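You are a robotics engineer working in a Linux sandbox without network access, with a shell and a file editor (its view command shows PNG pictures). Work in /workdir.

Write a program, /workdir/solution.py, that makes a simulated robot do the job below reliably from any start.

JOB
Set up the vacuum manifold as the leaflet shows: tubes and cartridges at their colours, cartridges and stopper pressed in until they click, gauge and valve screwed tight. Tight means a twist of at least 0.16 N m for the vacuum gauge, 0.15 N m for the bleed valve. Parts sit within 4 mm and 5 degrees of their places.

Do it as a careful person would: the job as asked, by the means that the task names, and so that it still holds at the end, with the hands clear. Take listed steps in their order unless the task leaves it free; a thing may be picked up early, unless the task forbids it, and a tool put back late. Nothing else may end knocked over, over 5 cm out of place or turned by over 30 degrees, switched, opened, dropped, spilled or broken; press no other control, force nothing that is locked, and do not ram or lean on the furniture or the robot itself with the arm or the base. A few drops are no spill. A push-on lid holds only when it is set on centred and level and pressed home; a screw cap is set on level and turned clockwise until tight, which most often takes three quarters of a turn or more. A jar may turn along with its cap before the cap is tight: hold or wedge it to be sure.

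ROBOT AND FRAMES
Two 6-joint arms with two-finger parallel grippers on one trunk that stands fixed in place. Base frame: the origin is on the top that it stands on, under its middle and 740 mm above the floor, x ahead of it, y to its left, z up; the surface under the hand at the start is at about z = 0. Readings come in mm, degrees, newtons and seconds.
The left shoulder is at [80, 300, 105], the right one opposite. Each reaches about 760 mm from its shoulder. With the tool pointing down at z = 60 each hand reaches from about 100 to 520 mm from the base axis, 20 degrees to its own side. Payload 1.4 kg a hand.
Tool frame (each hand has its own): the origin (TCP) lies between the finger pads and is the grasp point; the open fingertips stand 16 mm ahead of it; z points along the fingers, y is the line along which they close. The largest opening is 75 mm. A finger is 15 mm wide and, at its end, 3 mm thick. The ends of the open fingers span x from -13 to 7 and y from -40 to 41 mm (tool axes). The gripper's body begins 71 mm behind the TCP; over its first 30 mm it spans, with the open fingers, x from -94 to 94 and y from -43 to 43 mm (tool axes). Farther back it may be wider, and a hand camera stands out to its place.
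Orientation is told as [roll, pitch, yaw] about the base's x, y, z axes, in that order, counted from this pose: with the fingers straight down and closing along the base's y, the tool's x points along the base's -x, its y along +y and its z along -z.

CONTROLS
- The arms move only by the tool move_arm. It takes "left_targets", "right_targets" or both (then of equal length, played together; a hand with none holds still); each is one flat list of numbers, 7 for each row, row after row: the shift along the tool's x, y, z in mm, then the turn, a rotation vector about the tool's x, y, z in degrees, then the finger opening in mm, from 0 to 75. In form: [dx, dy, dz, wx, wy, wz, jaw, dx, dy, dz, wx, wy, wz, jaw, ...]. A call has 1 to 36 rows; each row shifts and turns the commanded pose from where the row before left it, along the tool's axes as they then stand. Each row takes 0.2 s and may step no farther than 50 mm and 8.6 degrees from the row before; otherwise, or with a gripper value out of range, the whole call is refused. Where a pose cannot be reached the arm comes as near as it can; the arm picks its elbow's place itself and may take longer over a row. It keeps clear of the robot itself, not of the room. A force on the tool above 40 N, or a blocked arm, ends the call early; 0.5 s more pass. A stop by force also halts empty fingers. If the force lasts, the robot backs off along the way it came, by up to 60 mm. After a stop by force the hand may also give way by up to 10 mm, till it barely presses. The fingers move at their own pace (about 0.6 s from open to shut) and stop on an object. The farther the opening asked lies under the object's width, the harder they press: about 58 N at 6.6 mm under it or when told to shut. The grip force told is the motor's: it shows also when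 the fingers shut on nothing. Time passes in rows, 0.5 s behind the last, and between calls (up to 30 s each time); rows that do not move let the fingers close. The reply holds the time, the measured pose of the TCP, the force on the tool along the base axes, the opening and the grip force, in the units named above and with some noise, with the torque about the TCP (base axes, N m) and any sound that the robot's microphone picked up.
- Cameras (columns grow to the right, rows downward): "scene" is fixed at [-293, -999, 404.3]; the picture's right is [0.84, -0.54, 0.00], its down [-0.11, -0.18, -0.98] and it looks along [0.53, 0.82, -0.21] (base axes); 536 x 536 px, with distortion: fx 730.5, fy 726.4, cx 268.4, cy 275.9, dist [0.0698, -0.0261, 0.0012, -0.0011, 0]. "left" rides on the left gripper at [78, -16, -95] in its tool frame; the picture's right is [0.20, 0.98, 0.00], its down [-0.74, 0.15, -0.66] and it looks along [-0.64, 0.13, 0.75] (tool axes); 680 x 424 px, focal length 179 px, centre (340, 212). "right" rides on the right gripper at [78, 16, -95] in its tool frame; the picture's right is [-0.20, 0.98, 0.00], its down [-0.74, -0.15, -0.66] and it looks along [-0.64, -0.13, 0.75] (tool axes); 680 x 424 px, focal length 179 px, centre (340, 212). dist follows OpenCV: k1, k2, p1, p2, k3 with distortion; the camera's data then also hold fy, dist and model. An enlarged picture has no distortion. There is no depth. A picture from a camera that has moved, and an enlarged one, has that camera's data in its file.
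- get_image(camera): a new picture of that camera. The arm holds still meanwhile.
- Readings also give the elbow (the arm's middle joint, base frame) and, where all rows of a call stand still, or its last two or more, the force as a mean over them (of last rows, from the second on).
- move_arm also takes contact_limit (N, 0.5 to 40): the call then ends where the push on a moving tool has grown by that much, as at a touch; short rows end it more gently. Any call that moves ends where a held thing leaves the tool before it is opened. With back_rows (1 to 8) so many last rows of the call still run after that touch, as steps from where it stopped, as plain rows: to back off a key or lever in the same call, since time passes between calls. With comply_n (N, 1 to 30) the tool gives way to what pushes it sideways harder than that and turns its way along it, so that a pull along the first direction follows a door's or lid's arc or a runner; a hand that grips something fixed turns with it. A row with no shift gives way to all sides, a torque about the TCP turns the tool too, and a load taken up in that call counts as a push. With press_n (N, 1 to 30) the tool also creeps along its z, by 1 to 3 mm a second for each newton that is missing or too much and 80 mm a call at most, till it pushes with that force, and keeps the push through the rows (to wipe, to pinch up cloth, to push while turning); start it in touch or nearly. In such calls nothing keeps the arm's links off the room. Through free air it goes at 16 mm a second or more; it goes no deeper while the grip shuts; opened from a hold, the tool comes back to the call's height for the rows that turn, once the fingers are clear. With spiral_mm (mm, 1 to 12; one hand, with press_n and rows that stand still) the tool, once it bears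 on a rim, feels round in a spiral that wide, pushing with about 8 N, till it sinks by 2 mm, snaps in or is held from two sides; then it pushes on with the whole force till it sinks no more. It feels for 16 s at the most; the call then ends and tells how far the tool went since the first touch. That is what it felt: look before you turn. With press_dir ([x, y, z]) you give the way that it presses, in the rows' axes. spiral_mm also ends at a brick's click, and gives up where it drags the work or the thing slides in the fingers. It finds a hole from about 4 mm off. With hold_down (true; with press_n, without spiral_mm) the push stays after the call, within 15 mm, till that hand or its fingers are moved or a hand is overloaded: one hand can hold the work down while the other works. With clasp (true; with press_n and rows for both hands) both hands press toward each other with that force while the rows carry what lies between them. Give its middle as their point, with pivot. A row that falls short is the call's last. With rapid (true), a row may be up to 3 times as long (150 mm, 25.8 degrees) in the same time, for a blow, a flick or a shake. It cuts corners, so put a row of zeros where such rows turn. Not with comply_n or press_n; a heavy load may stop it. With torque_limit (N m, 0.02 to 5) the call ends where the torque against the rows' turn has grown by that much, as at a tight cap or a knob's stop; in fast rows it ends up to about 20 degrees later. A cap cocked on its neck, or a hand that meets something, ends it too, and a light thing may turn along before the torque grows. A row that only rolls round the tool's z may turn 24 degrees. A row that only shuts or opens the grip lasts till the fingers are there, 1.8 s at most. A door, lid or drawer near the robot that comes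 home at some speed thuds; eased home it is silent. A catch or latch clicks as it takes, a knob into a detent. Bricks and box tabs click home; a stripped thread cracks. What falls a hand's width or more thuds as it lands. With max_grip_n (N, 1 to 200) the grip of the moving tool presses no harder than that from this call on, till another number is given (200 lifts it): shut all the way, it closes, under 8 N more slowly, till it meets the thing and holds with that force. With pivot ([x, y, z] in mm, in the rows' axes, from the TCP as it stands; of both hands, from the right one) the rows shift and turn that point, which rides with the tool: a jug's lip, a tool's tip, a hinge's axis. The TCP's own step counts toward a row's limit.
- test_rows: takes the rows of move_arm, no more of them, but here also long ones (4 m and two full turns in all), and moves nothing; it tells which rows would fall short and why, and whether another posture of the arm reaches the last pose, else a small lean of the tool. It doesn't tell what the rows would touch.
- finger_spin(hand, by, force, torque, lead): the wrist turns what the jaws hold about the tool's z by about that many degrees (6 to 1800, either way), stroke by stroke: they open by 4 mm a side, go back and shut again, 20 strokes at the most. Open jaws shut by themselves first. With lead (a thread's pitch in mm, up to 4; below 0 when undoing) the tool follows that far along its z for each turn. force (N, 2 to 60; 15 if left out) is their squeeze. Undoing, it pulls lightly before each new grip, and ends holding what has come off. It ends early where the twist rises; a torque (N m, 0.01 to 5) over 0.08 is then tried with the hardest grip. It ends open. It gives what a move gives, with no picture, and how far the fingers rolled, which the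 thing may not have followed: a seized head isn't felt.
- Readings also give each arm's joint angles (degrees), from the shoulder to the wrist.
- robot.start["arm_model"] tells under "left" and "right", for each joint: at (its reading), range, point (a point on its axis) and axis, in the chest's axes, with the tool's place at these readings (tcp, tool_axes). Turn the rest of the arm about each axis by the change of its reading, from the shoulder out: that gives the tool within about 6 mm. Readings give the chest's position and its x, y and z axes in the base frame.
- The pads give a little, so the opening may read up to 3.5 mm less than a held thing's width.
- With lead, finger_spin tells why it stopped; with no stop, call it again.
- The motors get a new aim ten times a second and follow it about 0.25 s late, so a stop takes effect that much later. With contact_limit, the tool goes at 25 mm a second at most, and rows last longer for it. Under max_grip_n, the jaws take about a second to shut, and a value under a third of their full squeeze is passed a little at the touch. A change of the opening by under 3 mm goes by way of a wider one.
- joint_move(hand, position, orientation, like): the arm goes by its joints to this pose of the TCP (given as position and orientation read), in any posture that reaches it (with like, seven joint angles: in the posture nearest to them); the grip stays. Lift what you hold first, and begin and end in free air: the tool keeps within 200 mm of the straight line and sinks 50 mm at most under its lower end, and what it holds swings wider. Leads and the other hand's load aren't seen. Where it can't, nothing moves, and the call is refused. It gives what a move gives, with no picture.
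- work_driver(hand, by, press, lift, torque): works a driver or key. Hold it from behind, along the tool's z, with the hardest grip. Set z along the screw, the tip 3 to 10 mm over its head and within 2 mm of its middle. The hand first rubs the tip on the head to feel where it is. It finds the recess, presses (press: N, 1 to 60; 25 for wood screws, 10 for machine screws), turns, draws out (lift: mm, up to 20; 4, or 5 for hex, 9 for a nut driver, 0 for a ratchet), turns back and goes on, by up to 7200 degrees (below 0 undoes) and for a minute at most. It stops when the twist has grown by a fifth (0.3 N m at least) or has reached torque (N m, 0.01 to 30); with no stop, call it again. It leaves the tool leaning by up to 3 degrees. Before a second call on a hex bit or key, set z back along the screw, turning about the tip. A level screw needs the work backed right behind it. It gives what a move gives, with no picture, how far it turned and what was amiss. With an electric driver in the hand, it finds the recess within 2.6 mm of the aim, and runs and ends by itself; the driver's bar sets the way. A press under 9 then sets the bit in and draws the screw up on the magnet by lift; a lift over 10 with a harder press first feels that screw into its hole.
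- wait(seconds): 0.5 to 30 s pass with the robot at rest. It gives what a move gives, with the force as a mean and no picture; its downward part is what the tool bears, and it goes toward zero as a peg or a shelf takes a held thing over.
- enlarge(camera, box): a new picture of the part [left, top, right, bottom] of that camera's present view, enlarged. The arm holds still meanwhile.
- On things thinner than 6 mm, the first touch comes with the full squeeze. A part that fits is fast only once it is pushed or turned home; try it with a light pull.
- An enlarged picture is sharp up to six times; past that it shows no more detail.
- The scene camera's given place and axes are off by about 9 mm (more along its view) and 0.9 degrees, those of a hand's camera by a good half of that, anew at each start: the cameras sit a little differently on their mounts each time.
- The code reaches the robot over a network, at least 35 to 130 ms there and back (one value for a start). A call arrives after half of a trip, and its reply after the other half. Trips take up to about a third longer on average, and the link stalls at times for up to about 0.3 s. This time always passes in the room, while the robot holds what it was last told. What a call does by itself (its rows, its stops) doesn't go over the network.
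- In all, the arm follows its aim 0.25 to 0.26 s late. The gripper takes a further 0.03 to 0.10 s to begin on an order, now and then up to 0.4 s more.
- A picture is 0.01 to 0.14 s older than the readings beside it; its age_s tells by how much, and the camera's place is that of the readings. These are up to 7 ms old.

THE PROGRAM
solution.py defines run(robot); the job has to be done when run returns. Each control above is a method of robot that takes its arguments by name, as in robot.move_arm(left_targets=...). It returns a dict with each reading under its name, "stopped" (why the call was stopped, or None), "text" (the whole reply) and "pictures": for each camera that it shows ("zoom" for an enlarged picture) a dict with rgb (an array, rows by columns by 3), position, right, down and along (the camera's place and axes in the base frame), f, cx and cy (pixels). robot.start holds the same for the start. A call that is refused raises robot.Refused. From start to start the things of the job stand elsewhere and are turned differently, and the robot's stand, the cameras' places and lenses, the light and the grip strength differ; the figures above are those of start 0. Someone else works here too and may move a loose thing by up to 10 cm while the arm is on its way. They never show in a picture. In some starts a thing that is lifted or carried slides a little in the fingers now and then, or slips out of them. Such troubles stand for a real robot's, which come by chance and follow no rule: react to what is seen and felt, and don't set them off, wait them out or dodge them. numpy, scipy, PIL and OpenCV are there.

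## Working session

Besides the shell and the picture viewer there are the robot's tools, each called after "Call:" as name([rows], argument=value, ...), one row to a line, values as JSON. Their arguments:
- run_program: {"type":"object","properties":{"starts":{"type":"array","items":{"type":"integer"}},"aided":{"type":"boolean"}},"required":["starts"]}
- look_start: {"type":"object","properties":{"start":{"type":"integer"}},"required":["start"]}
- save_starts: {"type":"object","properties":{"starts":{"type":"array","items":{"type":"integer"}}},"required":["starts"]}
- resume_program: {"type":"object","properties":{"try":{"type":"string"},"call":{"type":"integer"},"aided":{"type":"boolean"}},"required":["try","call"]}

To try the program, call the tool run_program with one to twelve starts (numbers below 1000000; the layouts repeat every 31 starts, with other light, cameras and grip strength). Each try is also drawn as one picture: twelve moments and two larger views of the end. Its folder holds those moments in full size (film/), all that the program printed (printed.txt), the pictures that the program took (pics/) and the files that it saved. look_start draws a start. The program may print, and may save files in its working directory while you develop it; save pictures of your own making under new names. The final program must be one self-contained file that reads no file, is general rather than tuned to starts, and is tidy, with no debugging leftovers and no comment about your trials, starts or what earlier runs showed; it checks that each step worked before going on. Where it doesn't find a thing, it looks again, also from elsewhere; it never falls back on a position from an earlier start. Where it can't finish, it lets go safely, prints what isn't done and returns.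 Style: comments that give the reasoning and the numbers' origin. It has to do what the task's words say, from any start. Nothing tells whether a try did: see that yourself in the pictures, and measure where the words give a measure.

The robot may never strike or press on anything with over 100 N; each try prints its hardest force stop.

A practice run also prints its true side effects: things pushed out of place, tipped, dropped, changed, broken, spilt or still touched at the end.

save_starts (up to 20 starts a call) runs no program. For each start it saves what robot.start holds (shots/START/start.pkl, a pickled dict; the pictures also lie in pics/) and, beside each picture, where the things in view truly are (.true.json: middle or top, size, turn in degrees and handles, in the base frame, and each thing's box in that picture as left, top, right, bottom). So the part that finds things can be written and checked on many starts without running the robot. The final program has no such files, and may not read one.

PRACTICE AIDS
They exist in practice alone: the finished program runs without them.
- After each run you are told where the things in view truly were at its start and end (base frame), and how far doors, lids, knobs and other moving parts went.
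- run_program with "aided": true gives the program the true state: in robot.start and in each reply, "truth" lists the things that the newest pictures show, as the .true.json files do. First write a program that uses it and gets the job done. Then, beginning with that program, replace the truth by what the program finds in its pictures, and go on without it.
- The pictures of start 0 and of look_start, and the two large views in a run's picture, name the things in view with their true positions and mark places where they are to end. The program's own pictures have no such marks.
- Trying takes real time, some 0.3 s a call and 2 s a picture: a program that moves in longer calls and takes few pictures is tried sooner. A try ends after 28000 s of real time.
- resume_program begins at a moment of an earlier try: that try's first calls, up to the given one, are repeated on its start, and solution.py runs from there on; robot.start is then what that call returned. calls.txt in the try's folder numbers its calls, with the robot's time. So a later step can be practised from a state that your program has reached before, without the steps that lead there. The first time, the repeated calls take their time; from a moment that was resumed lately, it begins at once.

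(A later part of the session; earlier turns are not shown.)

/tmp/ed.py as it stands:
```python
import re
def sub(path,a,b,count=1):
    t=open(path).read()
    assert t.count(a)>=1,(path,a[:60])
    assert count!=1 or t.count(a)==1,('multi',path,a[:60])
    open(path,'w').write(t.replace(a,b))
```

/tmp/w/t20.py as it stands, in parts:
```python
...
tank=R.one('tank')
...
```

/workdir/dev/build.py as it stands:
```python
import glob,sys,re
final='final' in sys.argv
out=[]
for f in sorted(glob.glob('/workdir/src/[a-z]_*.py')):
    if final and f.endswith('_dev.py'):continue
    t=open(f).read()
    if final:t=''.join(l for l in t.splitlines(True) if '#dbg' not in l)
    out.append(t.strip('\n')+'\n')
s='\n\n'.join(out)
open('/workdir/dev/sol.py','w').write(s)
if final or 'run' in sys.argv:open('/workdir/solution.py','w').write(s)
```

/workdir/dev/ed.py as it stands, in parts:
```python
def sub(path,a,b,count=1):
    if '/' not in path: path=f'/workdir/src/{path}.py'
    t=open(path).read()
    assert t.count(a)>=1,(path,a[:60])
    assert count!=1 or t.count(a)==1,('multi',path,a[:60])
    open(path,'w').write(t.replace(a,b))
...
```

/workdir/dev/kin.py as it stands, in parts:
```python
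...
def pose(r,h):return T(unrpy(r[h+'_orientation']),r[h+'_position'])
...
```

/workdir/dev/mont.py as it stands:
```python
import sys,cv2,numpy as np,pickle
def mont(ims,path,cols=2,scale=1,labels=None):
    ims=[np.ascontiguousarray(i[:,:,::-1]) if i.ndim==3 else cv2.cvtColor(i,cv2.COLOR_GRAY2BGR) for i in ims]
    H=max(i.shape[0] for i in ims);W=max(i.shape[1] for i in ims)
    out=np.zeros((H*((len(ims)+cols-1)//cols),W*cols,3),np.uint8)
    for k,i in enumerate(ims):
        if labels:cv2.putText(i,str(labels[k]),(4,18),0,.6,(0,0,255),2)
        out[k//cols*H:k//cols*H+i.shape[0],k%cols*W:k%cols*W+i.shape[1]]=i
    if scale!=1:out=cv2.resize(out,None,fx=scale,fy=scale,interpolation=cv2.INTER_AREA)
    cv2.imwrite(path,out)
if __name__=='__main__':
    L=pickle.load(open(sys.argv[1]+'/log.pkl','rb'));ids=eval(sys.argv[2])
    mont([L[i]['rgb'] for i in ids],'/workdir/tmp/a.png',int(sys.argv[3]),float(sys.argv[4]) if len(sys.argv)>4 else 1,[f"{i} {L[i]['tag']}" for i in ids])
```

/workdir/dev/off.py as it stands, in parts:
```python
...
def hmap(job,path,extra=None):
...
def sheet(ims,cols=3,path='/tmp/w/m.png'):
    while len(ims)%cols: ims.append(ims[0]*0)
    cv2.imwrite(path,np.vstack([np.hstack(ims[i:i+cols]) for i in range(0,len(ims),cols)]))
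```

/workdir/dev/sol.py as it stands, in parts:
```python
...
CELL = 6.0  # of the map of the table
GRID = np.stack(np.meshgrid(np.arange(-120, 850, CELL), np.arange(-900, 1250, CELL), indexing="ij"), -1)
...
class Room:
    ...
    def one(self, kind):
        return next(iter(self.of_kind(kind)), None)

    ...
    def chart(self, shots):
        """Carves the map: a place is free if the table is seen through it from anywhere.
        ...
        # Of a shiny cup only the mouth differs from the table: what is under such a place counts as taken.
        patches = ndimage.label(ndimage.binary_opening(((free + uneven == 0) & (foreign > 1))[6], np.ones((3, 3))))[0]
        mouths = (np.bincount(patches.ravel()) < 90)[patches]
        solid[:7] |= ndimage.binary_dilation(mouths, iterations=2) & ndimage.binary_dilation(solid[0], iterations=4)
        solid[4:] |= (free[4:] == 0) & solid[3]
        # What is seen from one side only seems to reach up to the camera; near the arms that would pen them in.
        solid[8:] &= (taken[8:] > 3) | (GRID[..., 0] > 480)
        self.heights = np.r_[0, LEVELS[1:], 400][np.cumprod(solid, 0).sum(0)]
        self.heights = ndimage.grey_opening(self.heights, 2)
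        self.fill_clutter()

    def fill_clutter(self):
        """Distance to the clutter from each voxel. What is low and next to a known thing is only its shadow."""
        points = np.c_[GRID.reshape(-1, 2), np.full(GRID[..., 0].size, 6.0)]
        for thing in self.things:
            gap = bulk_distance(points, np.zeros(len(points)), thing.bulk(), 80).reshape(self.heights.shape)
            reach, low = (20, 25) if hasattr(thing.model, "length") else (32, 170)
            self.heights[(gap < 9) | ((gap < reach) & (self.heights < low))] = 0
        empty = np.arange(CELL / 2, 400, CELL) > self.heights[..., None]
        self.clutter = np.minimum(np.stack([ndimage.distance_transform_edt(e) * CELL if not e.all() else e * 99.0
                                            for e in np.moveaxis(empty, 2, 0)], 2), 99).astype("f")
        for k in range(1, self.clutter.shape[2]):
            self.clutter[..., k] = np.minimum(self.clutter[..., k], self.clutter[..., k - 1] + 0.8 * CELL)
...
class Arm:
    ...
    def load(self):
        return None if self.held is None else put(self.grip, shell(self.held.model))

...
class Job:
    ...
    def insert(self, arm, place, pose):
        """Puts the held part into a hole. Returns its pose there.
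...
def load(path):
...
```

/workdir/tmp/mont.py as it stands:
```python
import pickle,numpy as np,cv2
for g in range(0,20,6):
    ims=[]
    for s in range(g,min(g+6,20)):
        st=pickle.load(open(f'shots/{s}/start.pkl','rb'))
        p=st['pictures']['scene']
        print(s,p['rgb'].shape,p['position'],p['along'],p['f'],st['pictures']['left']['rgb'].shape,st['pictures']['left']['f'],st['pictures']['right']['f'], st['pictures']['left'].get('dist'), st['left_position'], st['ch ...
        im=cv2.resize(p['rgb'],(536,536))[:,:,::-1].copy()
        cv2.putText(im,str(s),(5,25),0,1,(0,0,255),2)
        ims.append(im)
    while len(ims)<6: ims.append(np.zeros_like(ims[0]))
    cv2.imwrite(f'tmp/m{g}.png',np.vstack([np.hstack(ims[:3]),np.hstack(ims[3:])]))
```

```bash
cd /workdir; cat src/g_find.py | tail -n +431; cat dev/ed.py; ls /tmp/w/*.py
```

```text
                      key=lambda pair: -pair[1])

    def support(self, point):
        """Height of what lies under a point."""
        return next((top for thing, top in self.tops()
                     if (abs(put(inv(thing.pose), point))[:2] < thing.model.bulk[0][1][:2]).all()), 0.0)

    def landing(self, shot, uv, height):
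        """Where a pixel's sight line is so high above what lies under it."""
        for _, top in self.tops():
            if self.support(shot.on_plane(uv, top + height)) == top:
                return shot.on_plane(uv, top + height)
        return shot.on_plane(uv, height)

    def seeds(self, shots):
        """Patches like those of the missing parts that no known thing explains: [paint, place, views]."""
        patches = [PARTS[key][0].patch for key in self.missing()]
        known = [put(t.pose, p) for t in self.room.things if t.kind not in LANDMARKS for p in t.model.pieces]
        known += [put(t.pose, corners((x - 13, y - 7, z), (x + 13, y + 7, z + 1))) for t in self.room.things
                  if t.kind in ("lid", "rack") for (x, y, z), _ in t.model.marks]
        fixtures = [put(t.pose, p) for t, _ in self.tops() for p in t.model.pieces]
        seeds = []
        for shot in shots:
            explained, grey = shot.robot | silhouette(shot, known, 3), silhouette(shot, fixtures, 2)
            ground = cv2.blur((shot.mask("table") | grey).astype("f"), (int(shot.f / 6),) * 2)
            for paint in {patch[0] for patch in patches}:
                for uv, area in zip(*shot.blobs(paint, 8, grey if paint in ("black", "white") else None)):
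                    place = self.landing(shot, uv, 10)
                    local = put(inv(shot.cam), place)
                    size = area * (local[2] / shot.f) ** 2 * local[2] / norm(local)
                    if (any(p == paint and 0.3 < size / usual < 2 for p, _, usual in patches)
                            and not shot.sample(explained, uv) and shot.sample(ground, uv) > 0.35
                            and norm(local) < 2.2 * shot.cam[2, 3] and self.room.open_at(place)):
                        same = [s for s in seeds if s[0] == paint and norm(s[1] - place) < 17]
                        if same:
                            same[0][1] += (place - same[0][1]) / (same[0][2] + 1)
                            same[0][2] += 1
                        else:
                            seeds.append([paint, place, 1])
            shot.cache.clear()
        return sorted(seeds, key=lambda s: -s[2])

    def patches(self, shot, model, place, reach):
        """The pixels of the two largest patches of a part's paint that show near a place."""
        uv, area = shot.blobs(model.patch[0], shot.f ** 2 / 54000)
        gaps = norm(shot.on_plane(uv, place[2]) - place, axis=1)
        return [uv[k] for k in np.argsort(-area) if gaps[k] < reach][:2]

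    def plausible(self, thing):
        """Whether a new thing is clear of the known ones."""
        return thing.middle[2] > self.support(thing.middle) and all(
            norm(t.middle - thing.middle) > 10 for t in self.room.things)

    def identify(self, shot, key, place=None):
        """Seeks a part in a picture: standing in a hole, or lying near the place. Returns it and its fit, or None."""
        model, found = PARTS[key][0], []
        for fixture, pose, depth in self.holes(key[0]) + [s for s in self.sockets(*key) if s[0].done]:
            if self.room.vacant(pose) and shot.sees(put(pose, [(0, 0, model.length * 0.7)]), 10)[0] and (
                    paint_score(model, shot, pose) > 0.3 if model.paints else True):
                found.append((fit_part(model, shot, [pose], 4, seated=True), fixture, depth))
        for uv in self.patches(shot, model, place, 30) if place is not None else ():
            guesses = np.concatenate([spun(model, rest, lambda z: self.landing(shot, uv, z), 30) for rest in model.rests])
            if model.paints:
                guesses = guesses[np.argsort(-paint_score(model, shot, guesses))[:14]]
            found.append((fit_part(model, shot, guesses, 9, loose=2), None, 0.0))
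        for fit, fixture, depth in sorted(found, key=lambda f: -f[0].good - 0.5 * f[0].paint)[:2]:
            self.show(f"{key}", model, shot, fit)  #dbg
            thing = Thing(key[0], model, fit.pose, key[1])
            thing.seat, thing.depth = fixture, depth
            if convincing(fit, fixture is not None and key[1] is not None) and self.plausible(thing):
                return thing, fit
        return None

    def identify_propped(self, shots, key, place):
        """Seeks a part in any attitude: it may lean on something, or lie on top of it. That takes two pictures."""
        model, fits = PARTS[key][0], []
        skin, bulk = shell(model), [b for t, _ in self.tops() for b in t.bulk()]
        tilts = turn(Y, np.arange(0, 181, 15))
        rests = slide(np.outer(-put(tilts, skin)[..., 2].min(1), Z)) @ tilts
        for first, second in (shots, shots[::-1]):
            guesses = []
            for uv, top in itertools.product(self.patches(first, model, place, 45), {0.0, *(top for _, top in self.tops())}):
                poses = np.concatenate([spun(model, rest, lambda z: first.on_plane(uv, top + z), 24) for rest in rests])
                points = put(poses, skin[::3])
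                gaps = bulk_distance(points.reshape(-1, 3), np.zeros(points[..., 0].size), bulk).reshape(len(poses), -1).min(1)
                guesses += list(poses[(gaps > -7) & ((gaps < 4) | (top == 0))])
            if model.paints and guesses:
                scores = sum(paint_score(model, shot, np.array(guesses)) for shot in shots)
                guesses = [guesses[k] for k in np.argsort(-scores)[:40]]
            tries = sorted((shifted(model, first, g, 9 * scale_at(first, g), 3) for g in guesses), key=lambda t: -t[0])
            tries = [(score + more, pose) for score, pose in tries[:16] for more, pose in [ranged(model, first, second, pose)]]
            for _, pose in sorted(tries, key=lambda t: -t[0])[:4]:
                fit = refine(model, shots, pose, pose, sigmas(5, 5, 5, 10, 10, 10), rest_axes(model, pose), (10, 8, 6, 4, 3, 2, 2))
                fit.paint = np.mean([paints_shown(model, shot, fit.pose) for shot in shots])
                fits.append(fit)
        for fit in sorted(fits, key=lambda f: -f.good - 0.5 * f.paint)[:1]:
            for shot in shots: self.show(f"propped {key}", model, shot, fit)  #dbg
            thing = Thing(key[0], model, fit.pose, key[1])
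            if fit.count > 150 and convincing(fit) and self.plausible(thing):
                return thing, fit
        return None

    def nearest_arm(self, place):
        return min([a for a in self.arms if a.held is None] or self.arms, key=lambda a: norm(place - arm_base(a.side)))

    def close_up(self, points, before, along, fixture=None):
        """An enlarged picture of the points, taken along about that line and from another side than before; or None."""
        arm = self.nearest_arm(points.mean(0))
        ray = points.mean(0) - (arm.tool @ arm.eye)[:3, 3]
        if before or self.in_view(arm, points) < 1 or norm(ray) > 340 or angle_between(ray, along) > 30:
            try:
                self.look_at(arm, points, 220, before, along)
            except Trouble:
                return None
        if fixture is not None:  # measured from the same posture, its holes are where they show
            self.check_large(arm, fixture, 12)
        before.append((arm.tool @ arm.eye)[:3, 3])
        return self.screen(arm.zoom(points, 5))

    def search_holes(self, fixture, place, keys, spread, views):
        """Looks for the missing parts among keys in a fixture's holes. Their bands show from the front, not from above."""
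        points, before = place + corners((-spread, -spread, 0), (spread, spread, 15)), []
        for _ in range(views):
            shot = self.close_up(points, before, unit(X - Z), fixture) if set(keys) & set(self.missing()) else None
            for key in keys if shot else ():
                shot.pale = 0.55 if fixture.seat else 1.0
                found = self.identify(shot, key) if key in self.missing() else None
                self.room.things += found[:1] if found else ()

    def search_place(self, place, keys, views):
        """Looks for one of the parts among keys that lies at a place. Next to a large thing it may not lie flat."""
        points, before, shots, best = place + corners((-60, -60, 0), (60, 60, 15)), [], [], []
        cramped = bulk_distance(place[None], np.zeros(1), [b for t in self.room.things if t.kind in LANDMARKS
                                                           for b in t.bulk()], 100)[0] < 35
        for _ in range(max(views, 2 * cramped)):
            shots += filter(None, [self.close_up(points, before, -Z)])
            for key in keys if shots else ():
                best += filter(None, [self.identify(shots[-1], key, place)])
                if len(shots) > 1 and not any(fit.good > 0.8 for _, fit in best):
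                    best += filter(None, [self.identify_propped(shots[-2:], key, place)])
                if any(fit.good > 0.8 for _, fit in best):
                    break
            if any(fit.good > 0.8 or not cramped or len(shots) > 1 for _, fit in best):
                break
        self.room.things += [thing for thing, _ in sorted(best, key=lambda pair: -pair[1].good)[:1]]

    def follow_seeds(self, shots, views):
        """Looks closely at each patch that could be a missing part."""
        for paint, place, count in self.seeds(shots):
            keys = [key for key in self.missing() if PARTS[key][0].patch[0] == paint]
            taken = bulk_distance(place[None], np.zeros(1), [b for t in self.room.things if t.kind not in LANDMARKS
                                                             for b in t.bulk()])[0] < 4
            if keys and not taken and min(norm(place - arm_base(a.side)) for a in self.arms) < 740:
                say("seed", paint, place.round(), count)  #dbg
                self.search_place(place, keys[::-1], views)

    def find_parts(self, shots, views):
        """Looks into the fixtures' holes, then at each patch that could be a missing part."""
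        for kinds, height in ((("tube",), 80), (("cartridge",), 55), (("gauge", "valve"), 30)):
            holes = [hole for kind in kinds for hole in self.holes(kind)]
            if holes:
                self.search_holes(holes[0][0], np.mean([pose[:3, 3] for _, pose, _ in holes], 0) + height * Z,
                                  [key for key in PARTS if key[0] in kinds], 100, views + (kinds[0] == "tube"))
        self.room.chart(self.overview)
        self.follow_seeds(shots, views)

    def find_all(self):
        """Surveys the table until everything is found, each time from more sides."""
        for views in (1, 2, 3):
            tiles = self.sweep() if self.overview else self.survey()
            if self.room.one("tank") is None and self.calibration.sightings:
                self.acquaint(self.room.things)
                self.recalibrate(self.overview)
                self.room.chart(self.overview)
                self.find_tank()
                self.acquaint(self.room.of_kind("tank"), 560)
                self.recalibrate(self.overview + tiles)
            self.find_parts(tiles, views)
            self.recalibrate(self.overview)
            self.room.chart(self.overview)
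            if not self.missing() and all(self.room.one(kind) for kind in LANDMARKS):
                return
            print("missing", self.missing(), [k for k in LANDMARKS if not self.room.one(k)])  #dbg

    # Things that have been moved or dropped

    def look_again(self, thing):
        """Looks at a thing's place from up to two other sides. Returns whether it is there."""
        arm = self.nearest_arm(thing.middle)
        before, large = [(arm.tool @ arm.eye)[:3, 3]], thing.kind in LANDMARKS
        points = put(thing.pose, np.vstack(thing.model.pieces)[::3])
        for _ in range(2):
            try:
                self.look_at(arm, points, 260 if large else 190, before, -Z if thing.seat is None else unit(X - 1.5 * Z))
            except Trouble:
                break
            before.append((arm.tool @ arm.eye)[:3, 3])
            if self.check(arm, thing, 12):
                thing.fresh = True
                return True
        return False

    def look_around(self, place, before):
        """A picture of all within 140 mm of a place, from a new side."""
        arm, points = self.nearest_arm(place), place + corners((-140, -140, 0), (140, 140, 1))
        self.look_at(arm, place + (points - place) * 0.7, 300, before)
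        shot = arm.zoom(points, 0)
        shot.robot = arm.robot_mask(shot)
        before.append(shot.cam[:3, 3])
        return arm, shot

    def search_large(self, thing):
        """Finds a large thing again by its marks."""
        before, tank = [], self.room.one("tank")
        for _ in range(3):
            arm, shot = self.look_around(thing.middle * (1, 1, 0), before)
            for seat, z in ((None, 0.0), (tank, IN_TANK[thing.kind])):
                for guess in poses_from_marks(thing.model, shot, z):
                    fit = fit_landmark(thing.model, shot, guess, 10)
                    if fit.good > 0.6 and (seat is None or norm(fit.pose[:2, 3] - tank.pose[:2, 3]) < 40):
                        self.relocate(thing, levelled(fit.pose, z))
                        thing.landmark, thing.seat, thing.depth = None, seat, seat and TANK_TOP - z or 0.0
                        if self.check_large(arm, thing) or self.look_again(thing):
                            return self.room.chart(self.overview + [shot])

    def refind(self, thing, dropped):
        """Finds a thing again: at its place, around it, then anywhere."""
        seat = thing.seat
        if seat is not None and seat.kind != "tank" and not self.look_again(seat):
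            self.search_large(seat)
        if not dropped and self.look_again(thing):
            return self.acquaint([thing], 560)
        if thing.kind == "tank":
            self.room.things.remove(thing)
            self.overview = []
            self.find_all()
            self.room.things += [thing] * (self.room.one("tank") is None)
            return None
        if thing.kind in LANDMARKS:
            self.search_large(thing)
            thing.done &= thing.seat is not None
            return self.follow_rack()
        self.room.things.remove(thing)
        place, key, before = thing.middle * (1, 1, 0), (thing.kind, thing.colour), []
        place[2] = self.support(place) + 10
        for fixture, pose, _ in self.holes(thing.kind) + self.sockets(*key):
            if norm(pose[:2, 3] - thing.pose[:2, 3]) < 12:  # it may have slid into the hole under it
                self.search_holes(fixture, put(pose, (0, 0, thing.model.length - 20)), [key], 40, 2)
        for views in (1, 2):
            if key in self.missing():
                self.search_place(place, [key], views)
            if key in self.missing():
                with contextlib.suppress(Trouble):
                    self.follow_seeds([self.look_around(place, before)[1]], views)
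        if key in self.missing():
            self.find_all()

    # Things that are being worked with

    def check_large(self, arm, thing, slack=6.0):
        """Measures a large thing anew from where the hand is. Returns its fit, or None if it does not show there."""
        seen = self.sight(arm, thing, slack)
        if not seen:
            return None
        shot, fit = seen
        if thing.landmark is not None and norm(put(fit.pose, fit.points) - put(thing.pose, fit.points), axis=1).mean() < 5:
            self.calibration.add(shot, thing.landmark, fit)
            residual = self.recalibrate()[-1]
            say("   residual", residual.round(1))  #dbg
            if residual < 6.5:
                return fit
            self.calibration.sightings.pop()
        if fit.count > 0.25 * sum(map(len, thing.model.points)):  # it has been moved
            height = thing.pose[2, 3] if thing.landmark is None else self.calibration.heights[thing.landmark]
            say("   anew", thing.name, fit.pose[:3, 3] - thing.pose[:3, 3])  #dbg
            self.relocate(thing, levelled(fit.pose, height))
            self.register(thing, height)
            self.calibration.add(shot, thing.landmark, fit)
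            self.follow_rack()
        self.recalibrate()
        return fit

    def follow_rack(self):
        """The rack in the tank shows better than the tank does: if it has been moved by more than its play, so has that."""
        tank, rack = self.room.one("tank"), self.room.one("rack")
        if rack is not None and rack.done and norm(rack.pose[:2, 3] - tank.pose[:2, 3]) > 12:
            tank.pose = levelled(rack.pose, 0)
            self.register(tank, 0.0)

    def check(self, arm, thing, slack=6.0):
        """Measures a resting thing anew from where the hand is. Returns whether it is still there."""
        if thing.kind in LANDMARKS:
            return bool(self.check_large(arm, thing, slack))
        seated = thing.seat is not None and bool(self.check_large(arm, thing.seat, slack))
        shot = self.screen(arm.zoom(bounds(thing.model, thing.pose), slack + 6), thing)
        guesses, banded = [thing.pose], seated and thing.colour is not None
        shot.pale = 0.55 if thing.seat is not None and thing.colour else 1.0
        if thing.seat is None and abs(thing.pose[2, 2]) < 0.8:
            axes = rest_axes(thing.model, thing.pose)
            guesses += [axes @ turn(Z, a) @ inv(axes) @ thing.pose for a in (-7, 7)]
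        elif thing.kind == "stopcock":
            guesses += [thing.pose @ turn(Z, a) for a in (-9, 9)]
        fit = fit_part(thing.model, shot, guesses, slack, 2.0, seated)
        if thing.kind == "stopcock":
            poses = fit.pose @ turn(Z, vec(0, 180))
            evidence = [lever_evidence(thing.model, shot, pose) for pose in poses]
            say("   lever", np.round(evidence, 1), "yaw", round(heading(fit.pose[:3, 0]), 1))  #dbg
            fit.pose = poses[int(evidence[1] > evidence[0] + 1)]
            fit.paint = max(fit.paint, float(paint_score(thing.model, shot, fit.pose)))
        self.show(thing.name, thing.model, shot, fit)  #dbg
        there = convincing(fit, banded, expected=True)
        if there:
            say("   moved by", fit.pose[:3, 3] - thing.pose[:3, 3], "tilt", angle_between(fit.pose[:3, 2], thing.pose[:3, 2]).round(1))  #dbg
            thing.pose = fit.pose
        return there

    def check_grip(self, arm, shot=None):
        """Measures how the held thing sits in the fingers. Returns whether it shows there.

        Fits that agree are averaged; one that tells of a slip has to be clearly the better one.
        """
        thing, tool, point = arm.held, arm.tool, arm.choice.point
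        if isinstance(arm.choice, Grab):  # it may sit anyhow, and is only laid down again
            return False
        shot = shot or self.screen(arm.zoom(bounds(thing.model, tool @ arm.grip), 8), thing)
        # The pads fix it along y; it can slide along them and swing between them.
        axes, before, fits = tool @ slide(point), tool @ arm.grips[0], []
        large = thing.kind in LANDMARKS
        spread = sigmas(1.2, 0.5, 1.2, 1, 3, 4) if large else sigmas(1.2, 0.5, 1.2, 1, 0.9, 1.5)

        def change(fit):
            box = bounds(thing.model, EYE)
            return norm(put(fit.pose, box) - put(tool @ arm.grip, box), axis=1).max() * bool(arm.grips[1:])

        def worth(fit):
            """A swing shows at the tip, and hardly anywhere else."""
            return (fit.good * min(fit.count / 100, 1) + 0.35 * fit.tip * (not large) - min(0.02 * change(fit), 0.12)
                    - np.dot((0.004, 0.012), np.minimum(distance(fit.pose, before), (10, 6))))

        for swings, slips, count in (((0, -1.7, 1.7, -3.5, 3.5, -5.5, 5.5), (0,), 7),
                                     ((0, -3, 3, -7, 7, -11, 11, -16, 16, -21, 21, -27, 27, -34, 34), (0, 3, -3, -7, -12), 6)):
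            guesses = [axes @ turn(Y, a) @ inv(axes) @ before @ slide(0, 0, d) for a in swings for d in slips]
            tries = sorted((shifted(thing.model, shot, g, 8) + (g,) for g in guesses), key=lambda t: -t[0])
            fits += [refine(thing.model, [shot], start, guess, spread, axes, (6, 4, 3, 2, 2))
                     for _, start, guess in [(0, tool @ arm.grip, tool @ arm.grip)] + tries[:count]]
            best = max(fits, key=worth)
            if best.good > 0.7 and (large or best.tip > 0.4):
                break
        self.show("held " + thing.name, thing.model, shot, best)  #dbg
        if best.count < 25 or best.good < 0.5:
            return False
        delta = log6(slide(-point) @ inv(tool) @ best.pose @ inv(arm.grip) @ slide(point))  #dbg
        say("   grip changed", delta[:3], np.degrees(delta[3:]), "t", round(best.tip, 2), "tip", best.pose[:3, 3] - put(tool, arm.grip[:3, 3]), "SLIP" * int(change(best) > 3))  #dbg
        seen = inv(tool) @ best.pose
        arm.grips = [seen, seen] if change(best) > 3 else arm.grips + [seen]
        arm.grip = seen @ exp6(log6(inv(seen) @ np.array(arm.grips[1:])).mean(0))
        thing.pose = tool @ arm.grip
        return True

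    def take_aim(self, arm, seat, pose):
        """Measures the held part and its hole in one close picture. Returns the pose as it shows there."""
        thing = arm.held
        under = [t for t in self.room.of_kind("stopcock")
                 if thing.kind == "cartridge" and t.seat is seat and norm(t.pose[:2, 3] - pose[:2, 3]) < 6]
        points = np.vstack([bounds(thing.model, thing.pose), put(pose, corners((-25, -25, -25 * len(under)), (25, 25, 0)))])
        shot = self.screen(arm.zoom(points, 6), thing, seat, *under)
        self.check_grip(arm, shot)
        shot.screens += [hull(put(inv(shot.cam) @ thing.pose, piece)) for piece in thing.model.pieces]
        fit = refine(seat.model, [shot], seat.pose, seat.pose, sigmas(1, 1, 0.7, 0.25, 0.25, 0.4), reaches=(6, 4, 3, 2, 2))
        if fit.good < 0.8:  # it is farther off than that fit reaches
            start = shifted(seat.model, shot, seat.pose, 7 * shot.f / norm(pose[:3, 3] - shot.cam[:3, 3]))[1]
            other = refine(seat.model, [shot], start, seat.pose, sigmas(2.5, 2.5, 1.5, 0.5, 0.5, 1))
            fit = other if other.good > fit.good + 0.04 else fit
        self.show("aim " + seat.name, seat.model, shot, fit)  #dbg
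        if fit.count > 40 and fit.good < 0.45:
            raise Lost(seat, "does not show under the " + thing.name)
        seen = fit.pose @ inv(seat.pose) @ pose if fit.good > 0.6 else pose
        say("   aim changed", seen[:3, 3] - pose[:3, 3])  #dbg
        shot.screens += [planes @ inv(seat.pose) @ shot.cam for planes in seat.model.solids]
        for stopcock in under:  # it stands a little loosely in its port
            guess = frame(stopcock.pose[:3, :3], seen[:3, 3] - SOCKET * Z)
            start = shifted(stopcock.model, shot, guess, 4, 1)[1]
            fit = refine(stopcock.model, [shot], start, guess, sigmas(0.6, 0.6, 0.4, 0.4, 0.4, 3), reaches=(4, 3, 2, 2))
            self.show("aim stopcock", stopcock.model, shot, fit)  #dbg
            say("   socket changed", put(fit.pose, SOCKET * Z) - seen[:3, 3])  #dbg
            if fit.count > 40 and fit.good < 0.4:
                raise Lost(stopcock, "does not show under the " + thing.name)
            if fit.count > 20 and fit.good > 0.55:
                seen = frame(seen[:3, :3], put(fit.pose, SOCKET * Z))
        return seen
def sub(path,a,b,count=1):
    if '/' not in path: path=f'/workdir/src/{path}.py'
    t=open(path).read()
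    assert t.count(a)>=1,(path,a[:60])
    assert count!=1 or t.count(a)==1,('multi',path,a[:60])
    open(path,'w').write(t.replace(a,b))
def between(path,a,b,new):
    path=f'/workdir/src/{path}.py'; s=open(path).read()
    i=s.index(a); j=s.index(b,i) if b else len(s)
    open(path,'w').write(s[:i]+new+s[j:])
/tmp/w/d1.py
/tmp/w/d2.py
/tmp/w/d3.py
/tmp/w/d4.py
/tmp/w/e1.py
/tmp/w/e2.py
/tmp/w/e3.py
/tmp/w/e4.py
/tmp/w/e5.py
/tmp/w/e6.py
/tmp/w/g1.py
/tmp/w/g2.py
/tmp/w/p1.py
/tmp/w/p2.py
/tmp/w/p3.py
/tmp/w/p4.py
/tmp/w/sc.py
/tmp/w/t1.py
/tmp/w/t10.py
/tmp/w/t11.py
/tmp/w/t12.py
/tmp/w/t13.py
/tmp/w/t14.py
/tmp/w/t15.py
/tmp/w/t16.py
/tmp/w/t17.py
/tmp/w/t18.py
/tmp/w/t19.py
/tmp/w/t2.py
/tmp/w/t20.py
/tmp/w/t21.py
/tmp/w/t3.py
/tmp/w/t4.py
/tmp/w/t5.py
/tmp/w/t6.py
/tmp/w/t7.py
/tmp/w/t8.py
/tmp/w/t9.py
/tmp/w/tube.py
/tmp/w/tube2.py
```

```bash
cd /workdir; cat /tmp/w/t20.py /tmp/w/t21.py; cat dev/off.py; cat /tmp/w/t12.py; ls runs | awk -F_ '{print $1}' | uniq -c | tail -8; ls runs | tail -25
```

```text
import sys; sys.path.insert(0,'/workdir/dev')
from off import *
import os,time
os.chdir('/tmp/w/fake')
job=load(f'/workdir/runs/028_start11/found.pkl')[0]; R=job.room
for a in job.arms: a.choose_aside()
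tank=R.one('tank')
t=min(R.of_kind('stopcock'),key=lambda t:norm(t.middle-(428,-66,7))); print(t.middle,t.pose[:3,2])
c=np.rint((t.middle[:2]-GRID[0,0])/CELL).astype(int); print(R.heights[c[0]+2:c[0]+14,c[1]-18:c[1]+19:2].astype(int), GRID[c[0]+2,c[1]])
R.things=[t for t in R.things if t.kind not in('tube','rack','lid')]
for a in job.arms:
  for _ in range(2):
    r = a.random.uniform(-1, 1, (8, 3000)); t0=time.time()
    for spread in (0.25, 0.15, 0.08, 0.04, 0.04,0.02,0):
        costs, make = rate_grabs(a, t, r)
        best = np.argsort(costs)[:20]; g=make(best[0]); rb=r[:,best[0]]
        r = np.repeat(r[:, best], 20, 1)
        r += a.random.normal(size=r.shape) * spread * vec(0.3, 1, 0.6, 1, 2, 2, 2, 2)[:, None] * (np.arange(400) % 20 > 0)
        r[1:] = np.clip(r[1:], -1, 1)
    tool=resting(t,t.pose).pose@g.tool; P=stages(tool,0,g.way)
    print(a.name,costs.min().round(1),rb.round(2).tolist(),'z',tool[:3,2].round(2).tolist(),'gaps',a.clearance(P,g.opening,ignore=(t,),alone=True),'q',inverse(a.side,tool).round(),margin(inverse(a.side,P)),round(time.time()-t0,1))
import sys; sys.path.insert(0,'/workdir/dev')
from off import *
from scipy.optimize import minimize
ims=[]
for run in sys.argv[1:]:
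    job=load(f'/workdir/runs/{run}/found.pkl')[0]; R=job.room; tank=R.one('tank').pose[:3,3]
    shots=job.finder.overview
    j=int((tank[1]-GRID[0,0,1])/CELL); col=R.heights[:,j]; i=np.flatnonzero((col>=330)&(GRID[:,0,0]>tank[0]))[0]; x0=GRID[i,0,0]
    u,v=np.meshgrid(np.arange(-150,151,3.),np.arange(20,200,3.))
    greys=[cv2.GaussianBlur(s.rgb.mean(2).astype('f'),(0,0),1.0) for s in shots]
    def warp(p,u=u,v=v):
        P=put(slide(p[0],tank[1],0)@turn(Z,p[1])@turn(Y,p[2]),np.c_[0*u.ravel(),u.ravel(),v.ravel()]); out=[]
        for s,g in zip(shots,greys):
            uv=s.project(P); ok=s.inside(uv)&(put(inv(s.cam),P)[:,2]>20)&~s.sample(s.robot,uv)
            if ok.mean()>0.4:
                w=cv2.remap(g,uv[:,0].reshape(u.shape).astype('f'),uv[:,1].reshape(u.shape).astype('f'),cv2.INTER_LINEAR)
                out.append((w,ok.reshape(u.shape)))
        return out
    def score(p):
        W=[((cv2.GaussianBlur(w,(0,0),1)-cv2.GaussianBlur(w,(0,0),5))*ok) for w,ok in warp(p)]
        W=[w/norm(w) for w in W]; n=len(W)
        return -(norm(sum(W))**2-n)/max(n*(n-1),1)
    best=min(((score((x0+d,y,l)),(x0+d,y,l)) for d in(-24,-12,0) for y in(-6,0,6) for l in(5,15,25,35)))
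    r=minimize(score,best[1],method='Nelder-Mead',options=dict(initial_simplex=np.array(best[1])+np.vstack([np.zeros(3),np.diag([6,3,5])]),maxfev=90))
    print(run,'tank',tank.round(),'tall from',x0,'first',GRID[np.flatnonzero((col>0)&(GRID[:,0,0]>x0-50))[0],0,0],'plane',r.x.round(1),round(r.fun,2),len(warp(r.x)),flush=True)
    U,V=np.meshgrid(np.arange(-260,261,1.3),np.arange(380,-20,-1.3)); W=warp(r.x,U,V)
    ims.append(cv2.cvtColor((sum(w*o for w,o in W)/(sum(o*1.0 for w,o in W)+1e-6)).astype('u1'),cv2.COLOR_GRAY2BGR))
sheet(ims,3)
import sys; sys.path.insert(0,'/workdir/dev')
import sol
from sol import *
from mont import mont
import pickle,glob
def getshot(run,n,job=None):
    d=pickle.load(open(f'{run}/log/{n:04d}.pkl','rb'))
    p=dict(d['meta']); p['rgb']=cv2.imdecode(d['png'],1)
    s=Shot(p,d['gains']); s.side,s.q,s.cam,s.screens,s.number=d['side'],d['q'],d['cam'],list(d['screens']),n
    s.d=d
    if job is not None: s.cam=job.calibration.camera(s.side,s.q,s.read)
    return s
def hmap(job,path,extra=None):
    r=job.room
    im=cv2.applyColorMap(np.clip(r.heights*255/200,0,255).astype('u1'),cv2.COLORMAP_JET)
    im[(r.heights==0)&~r.floor]=(40,40,40); im[(r.heights==0)&r.floor]=(200,200,200)
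    k=4
    im=cv2.resize(im,None,fx=k,fy=k,interpolation=cv2.INTER_NEAREST)
    def px(p): return (int((p[1]-GRID[0,0,1])/CELL*k),int((p[0]-GRID[0,0,0])/CELL*k))
    for t in r.things:
        for pc in t.model.pieces:
            pts=np.array([px(p) for p in put(t.pose,pc)],'i'); cv2.polylines(im,[cv2.convexHull(pts)],True,(0,120,0),1)
    for p in extra or []: cv2.circle(im,px(p),4,(255,0,255),-1)
    im=np.ascontiguousarray(im[::-1,::-1]); cv2.imwrite(path,im)
def moves(run):
    out=[]
    with open(f'/workdir/runs/{run}/moves.pkl','rb') as f:
        while True:
            try: out.append(pickle.load(f))
            except EOFError: return out
def crop(shot,model,pose,size=(450,450),pad=25,color=True):
    pts,uv,nm=outline(model,shot,pose)
    c=(uv.min(0)+uv.max(0))/2; h=max(np.ptp(uv,axis=0)/np.array(size))*(1+pad/100)
    M=np.array([[1/h,0,size[0]/2-c[0]/h],[0,1/h,size[1]/2-c[1]/h]])
    im=cv2.warpAffine(np.ascontiguousarray(shot.rgb[...,::-1]),M,size,flags=cv2.INTER_CUBIC)
    e,g=snap(shot.layer(model.layer),uv,nm,2)
    for p,a,b in zip(uv@M[:,:2].T+M[:,2],e,g):
        cv2.circle(im,tuple((p*16).round().astype(int).tolist()),12,(0,255,0) if abs(a)<1 and b>model.faint else (0,0,255),-1,cv2.LINE_AA,4)
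    cv2.putText(im,str(shot.number),(4,18),0,.6,(0,255,255),2)
    return im
def sheet(ims,cols=3,path='/tmp/w/m.png'):
    while len(ims)%cols: ims.append(ims[0]*0)
    cv2.imwrite(path,np.vstack([np.hstack(ims[i:i+cols]) for i in range(0,len(ims),cols)]))
import sys; sys.path.insert(0,'/workdir/dev')
from off import *
import os,time
os.chdir('/tmp/w/fake')
for run in sys.argv[1:]:
    job=load(f'/workdir/runs/{run}/found.pkl')[0]; R=job.room
    for a in job.arms: a.choose_aside()
    tank=R.one('tank')
    if tank is None: continue
    for k in ('rack','lid'):
        t=R.one(k); t.pose=tank.pose@slide(0,0,IN_TANK[k]); t.seat=tank; t.done=True
    R.things=[t for t in R.things if t.kind!='tube']
    lid=R.one('lid')
    def first(t):
        best=np.inf
        pl=resting(t,t.pose)
        for a in job.arms:
            best=min(best,rate(a,t,pl,GRIPS[t.kind]).min())
        g=np.inf
        if best>5:
            for a in job.arms:
                g=min([g]+[3+c for _ in range(1) for c,_ in grabs(a,t)])
        return round(best,1),round(g,1)
    loose=[t for t in R.things if t.kind in('stopcock','stopper','cartridge') and t.seat is None and norm(t.middle[:2]-tank.pose[:2,3])<300]
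    A=[first(t) for t in loose]
    for k in ('gauge','valve'):
        R.things.append(Thing(k,PARTS[k,None][0],job.finder.sockets(k,None)[0][1]))
    for _,p,_ in job.finder.sockets('stopcock',None): R.things.append(Thing('x',PARTS['stopcock',None][0],p))
    B=[first(t) for t in loose]
    for c in COLOURS: R.things.append(Thing('x',PARTS['cartridge',c][0],job.finder.sockets('cartridge',c)[0][1]))
    C=[first(t) for t in loose]
    for t,a,b,c in zip(loose,A,B,C):
        if min(c)>6: print(run,t.name,put(inv(tank.pose),t.middle).round(),*map(lambda v:tuple(map(float,v)),(a,b,c)),flush=True)
      1 023
      1 024
      6 025
      9 026
      9 027
      9 028
      1 029
      1 030
026_start4
026_start5
026_start6
026_start7
026_start8
027_start10
027_start11
027_start14
027_start15
027_start16
027_start18
027_start4
027_start6
027_start7
028_start10
028_start11
028_start14
028_start15
028_start16
028_start18
028_start4
028_start6
028_start7
029_start15
030_start15
```

```bash
cd /workdir; cat > /tmp/w/t22.py <<'EOF'
import sys; sys.path.insert(0,'/workdir/dev')
from off import *
ims=[]
for run in sys.argv[1:]:
    job=load(f'/workdir/runs/{run}/found.pkl')[0]; R=job.room
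    R.chart(job.finder.overview)
    hmap(job,'/tmp/w/h.png'); im=cv2.imread('/tmp/w/h.png'); im=cv2.resize(im,None,fx=.5,fy=.5,interpolation=cv2.INTER_AREA)
    cv2.putText(im,run,(4,18),0,.6,(0,255,255),2); ims.append(im)
sheet(ims,2)
EOF
python3 /tmp/w/t22.py 028_start11 028_start10 028_start14 028_start15 028_start4 028_start18
```

```text
(no output)
```

View /tmp/w/m.png

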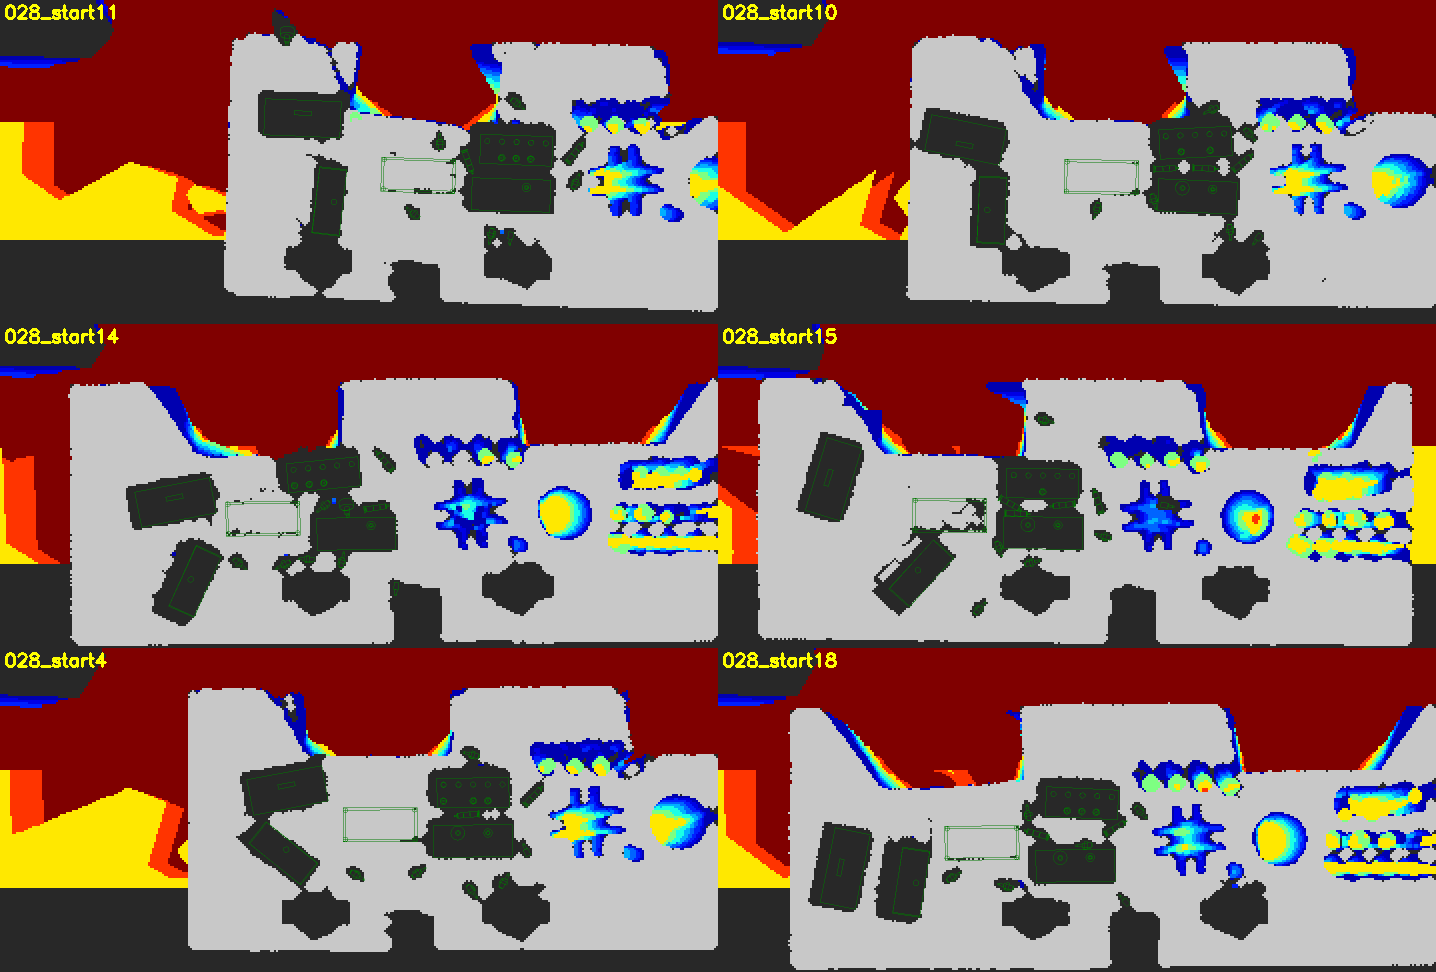

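```bash
cd /workdir; cat > /tmp/w/e7.py <<'EOF'
import sys; sys.path.insert(0,'/workdir/dev')
from ed import *
sub('e_room','''        self.heights = ndimage.grey_opening(self.heights, 2)
        self.fill_clutter()
''','''        self.heights = ndimage.grey_opening(self.heights, 2)
        if self.one("tank") is not None:
            self.lean_board(self.one("tank").pose[:2, 3])
        self.fill_clutter()

    def lean_board(self, tank):
        """Seen from the front, the leaflet's board behind the tank carves like a wall. It leans back by 30 degrees."""
        x, y = GRID[:, :1, 0], GRID[0, :, 1]
        foot = np.where((self.heights > 130) & (x > tank[0] + 60), x, 999).min(0)
        middle = abs(y - tank[1]).argmin()
        runs = ndimage.label((foot < foot[middle] + 50) & (abs(y - tank[1]) < 300))[0]
        slope = 15 + np.maximum(x - ndimage.minimum_filter1d(foot, 15) + CELL, 0) / math.tan(math.radians(26))
        self.heights = np.where((runs == runs[middle]) & (x >= foot), np.minimum(self.heights, slope), self.heights)
''')
EOF
python3 /tmp/w/e7.py; python3 dev/build.py; python3 /tmp/w/t22.py 028_start11 028_start10 028_start14 028_start15 028_start4 028_start18; sed -i 's/^for a in job.arms: a.choose_aside()/R.chart(job.finder.overview)\nfor a in job.arms: a.choose_aside()/' /tmp/w/t20.py; python3 /tmp/w/t20.py | cut -c1-260
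```

```text
[427.8 -66.1   7. ] [-1. -0.  0.]
[[  0   0   0   0   0   0   0   0   0   0   0   0   0   0   0   0   0   0   0]
 [  0   0   0   0   0   0   0   0   0   0   0   0   0   0   0   0   0   0   0]
 [  0   0   0   0   0   0   0   0   0   0   0   0   0   0   0   0   0   0   0]
 [  0   0   0   0   0   0   0   0   0   0   0   0   0   0   0   0   0   0   0]
 [  0   0  27  10   0   0   0   0   0   0   0   0   0   0   0   0   0   0   0]
 [  0   0  39  39  10   0   0   0   0   0   0   0   0   0   0   0   0   0   0]
 [  0  51  51  51  51  10   0   0   0   0   0   0   0   0   0   0   0   0   0]
 [ 64  64  64  64  64  64  64  39  10  10   0   0   0   0   0   0   0   0   0]
 [ 76  76  76  76  76  76  76  51  51  39  10  10  10   0   0   0   0   0   0]
 [ 88  88  88  88  88  88  88  64  64  51  51  39  39  39  27  10   0   0   0]
 [101 101 101 101 101 101 101  76  76  64  64  51  51  51  39  39  39  39  39]
 [113 113 113 113 113 113 113  88  88  76  76  64  64  64  51  51  51  51  51]] [438. -66.]
left 2.5 [-0.51, -0.11, -0.66, -0.91, -0.37, 0.18, 0.25, 0.13] z [-0.08, -0.69, -0.72] gaps [6.2 9.3 6.2 7.7 6.2] q [ 36.  42.  77.  36.  53. -46.] [40.6 40.2 40.6 40.4 40.6] 1.0
left 2.4 [-0.51, -0.11, -0.47, -0.24, -0.03, 0.09, -0.86, 0.01] z [-0.08, -0.51, -0.85] gaps [6.3 8.7 6.3 7.5 6.3] q [ 39.  49.  59.  54.  63. -47.] [33.7 27.3 30.7 30.6 32.2] 1.0
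right 2.5 [0.49, 0.07, -0.25, -0.81, -0.55, -0.01, -0.9, 0.08] z [-0.04, 0.28, -0.96] gaps [6.7 8.7 6.7 7.7 6.7] q [ 31.  38.  76.  59.  75. -57.] [28.9 21.1 26.1 25.1 27.5] 1.4
right 1.3 [0.01, -0.13, -0.21, 0.53, -0.61, -0.1, 1.0, -0.12] z [0.25, -0.08, -0.97] gaps [1.2 9.8 5.5 5.5 4.9] q [ 35.  36.  80.  55. 102.  32.] [33.1 24.5 30.3 28.9 31.7] 1.4
```

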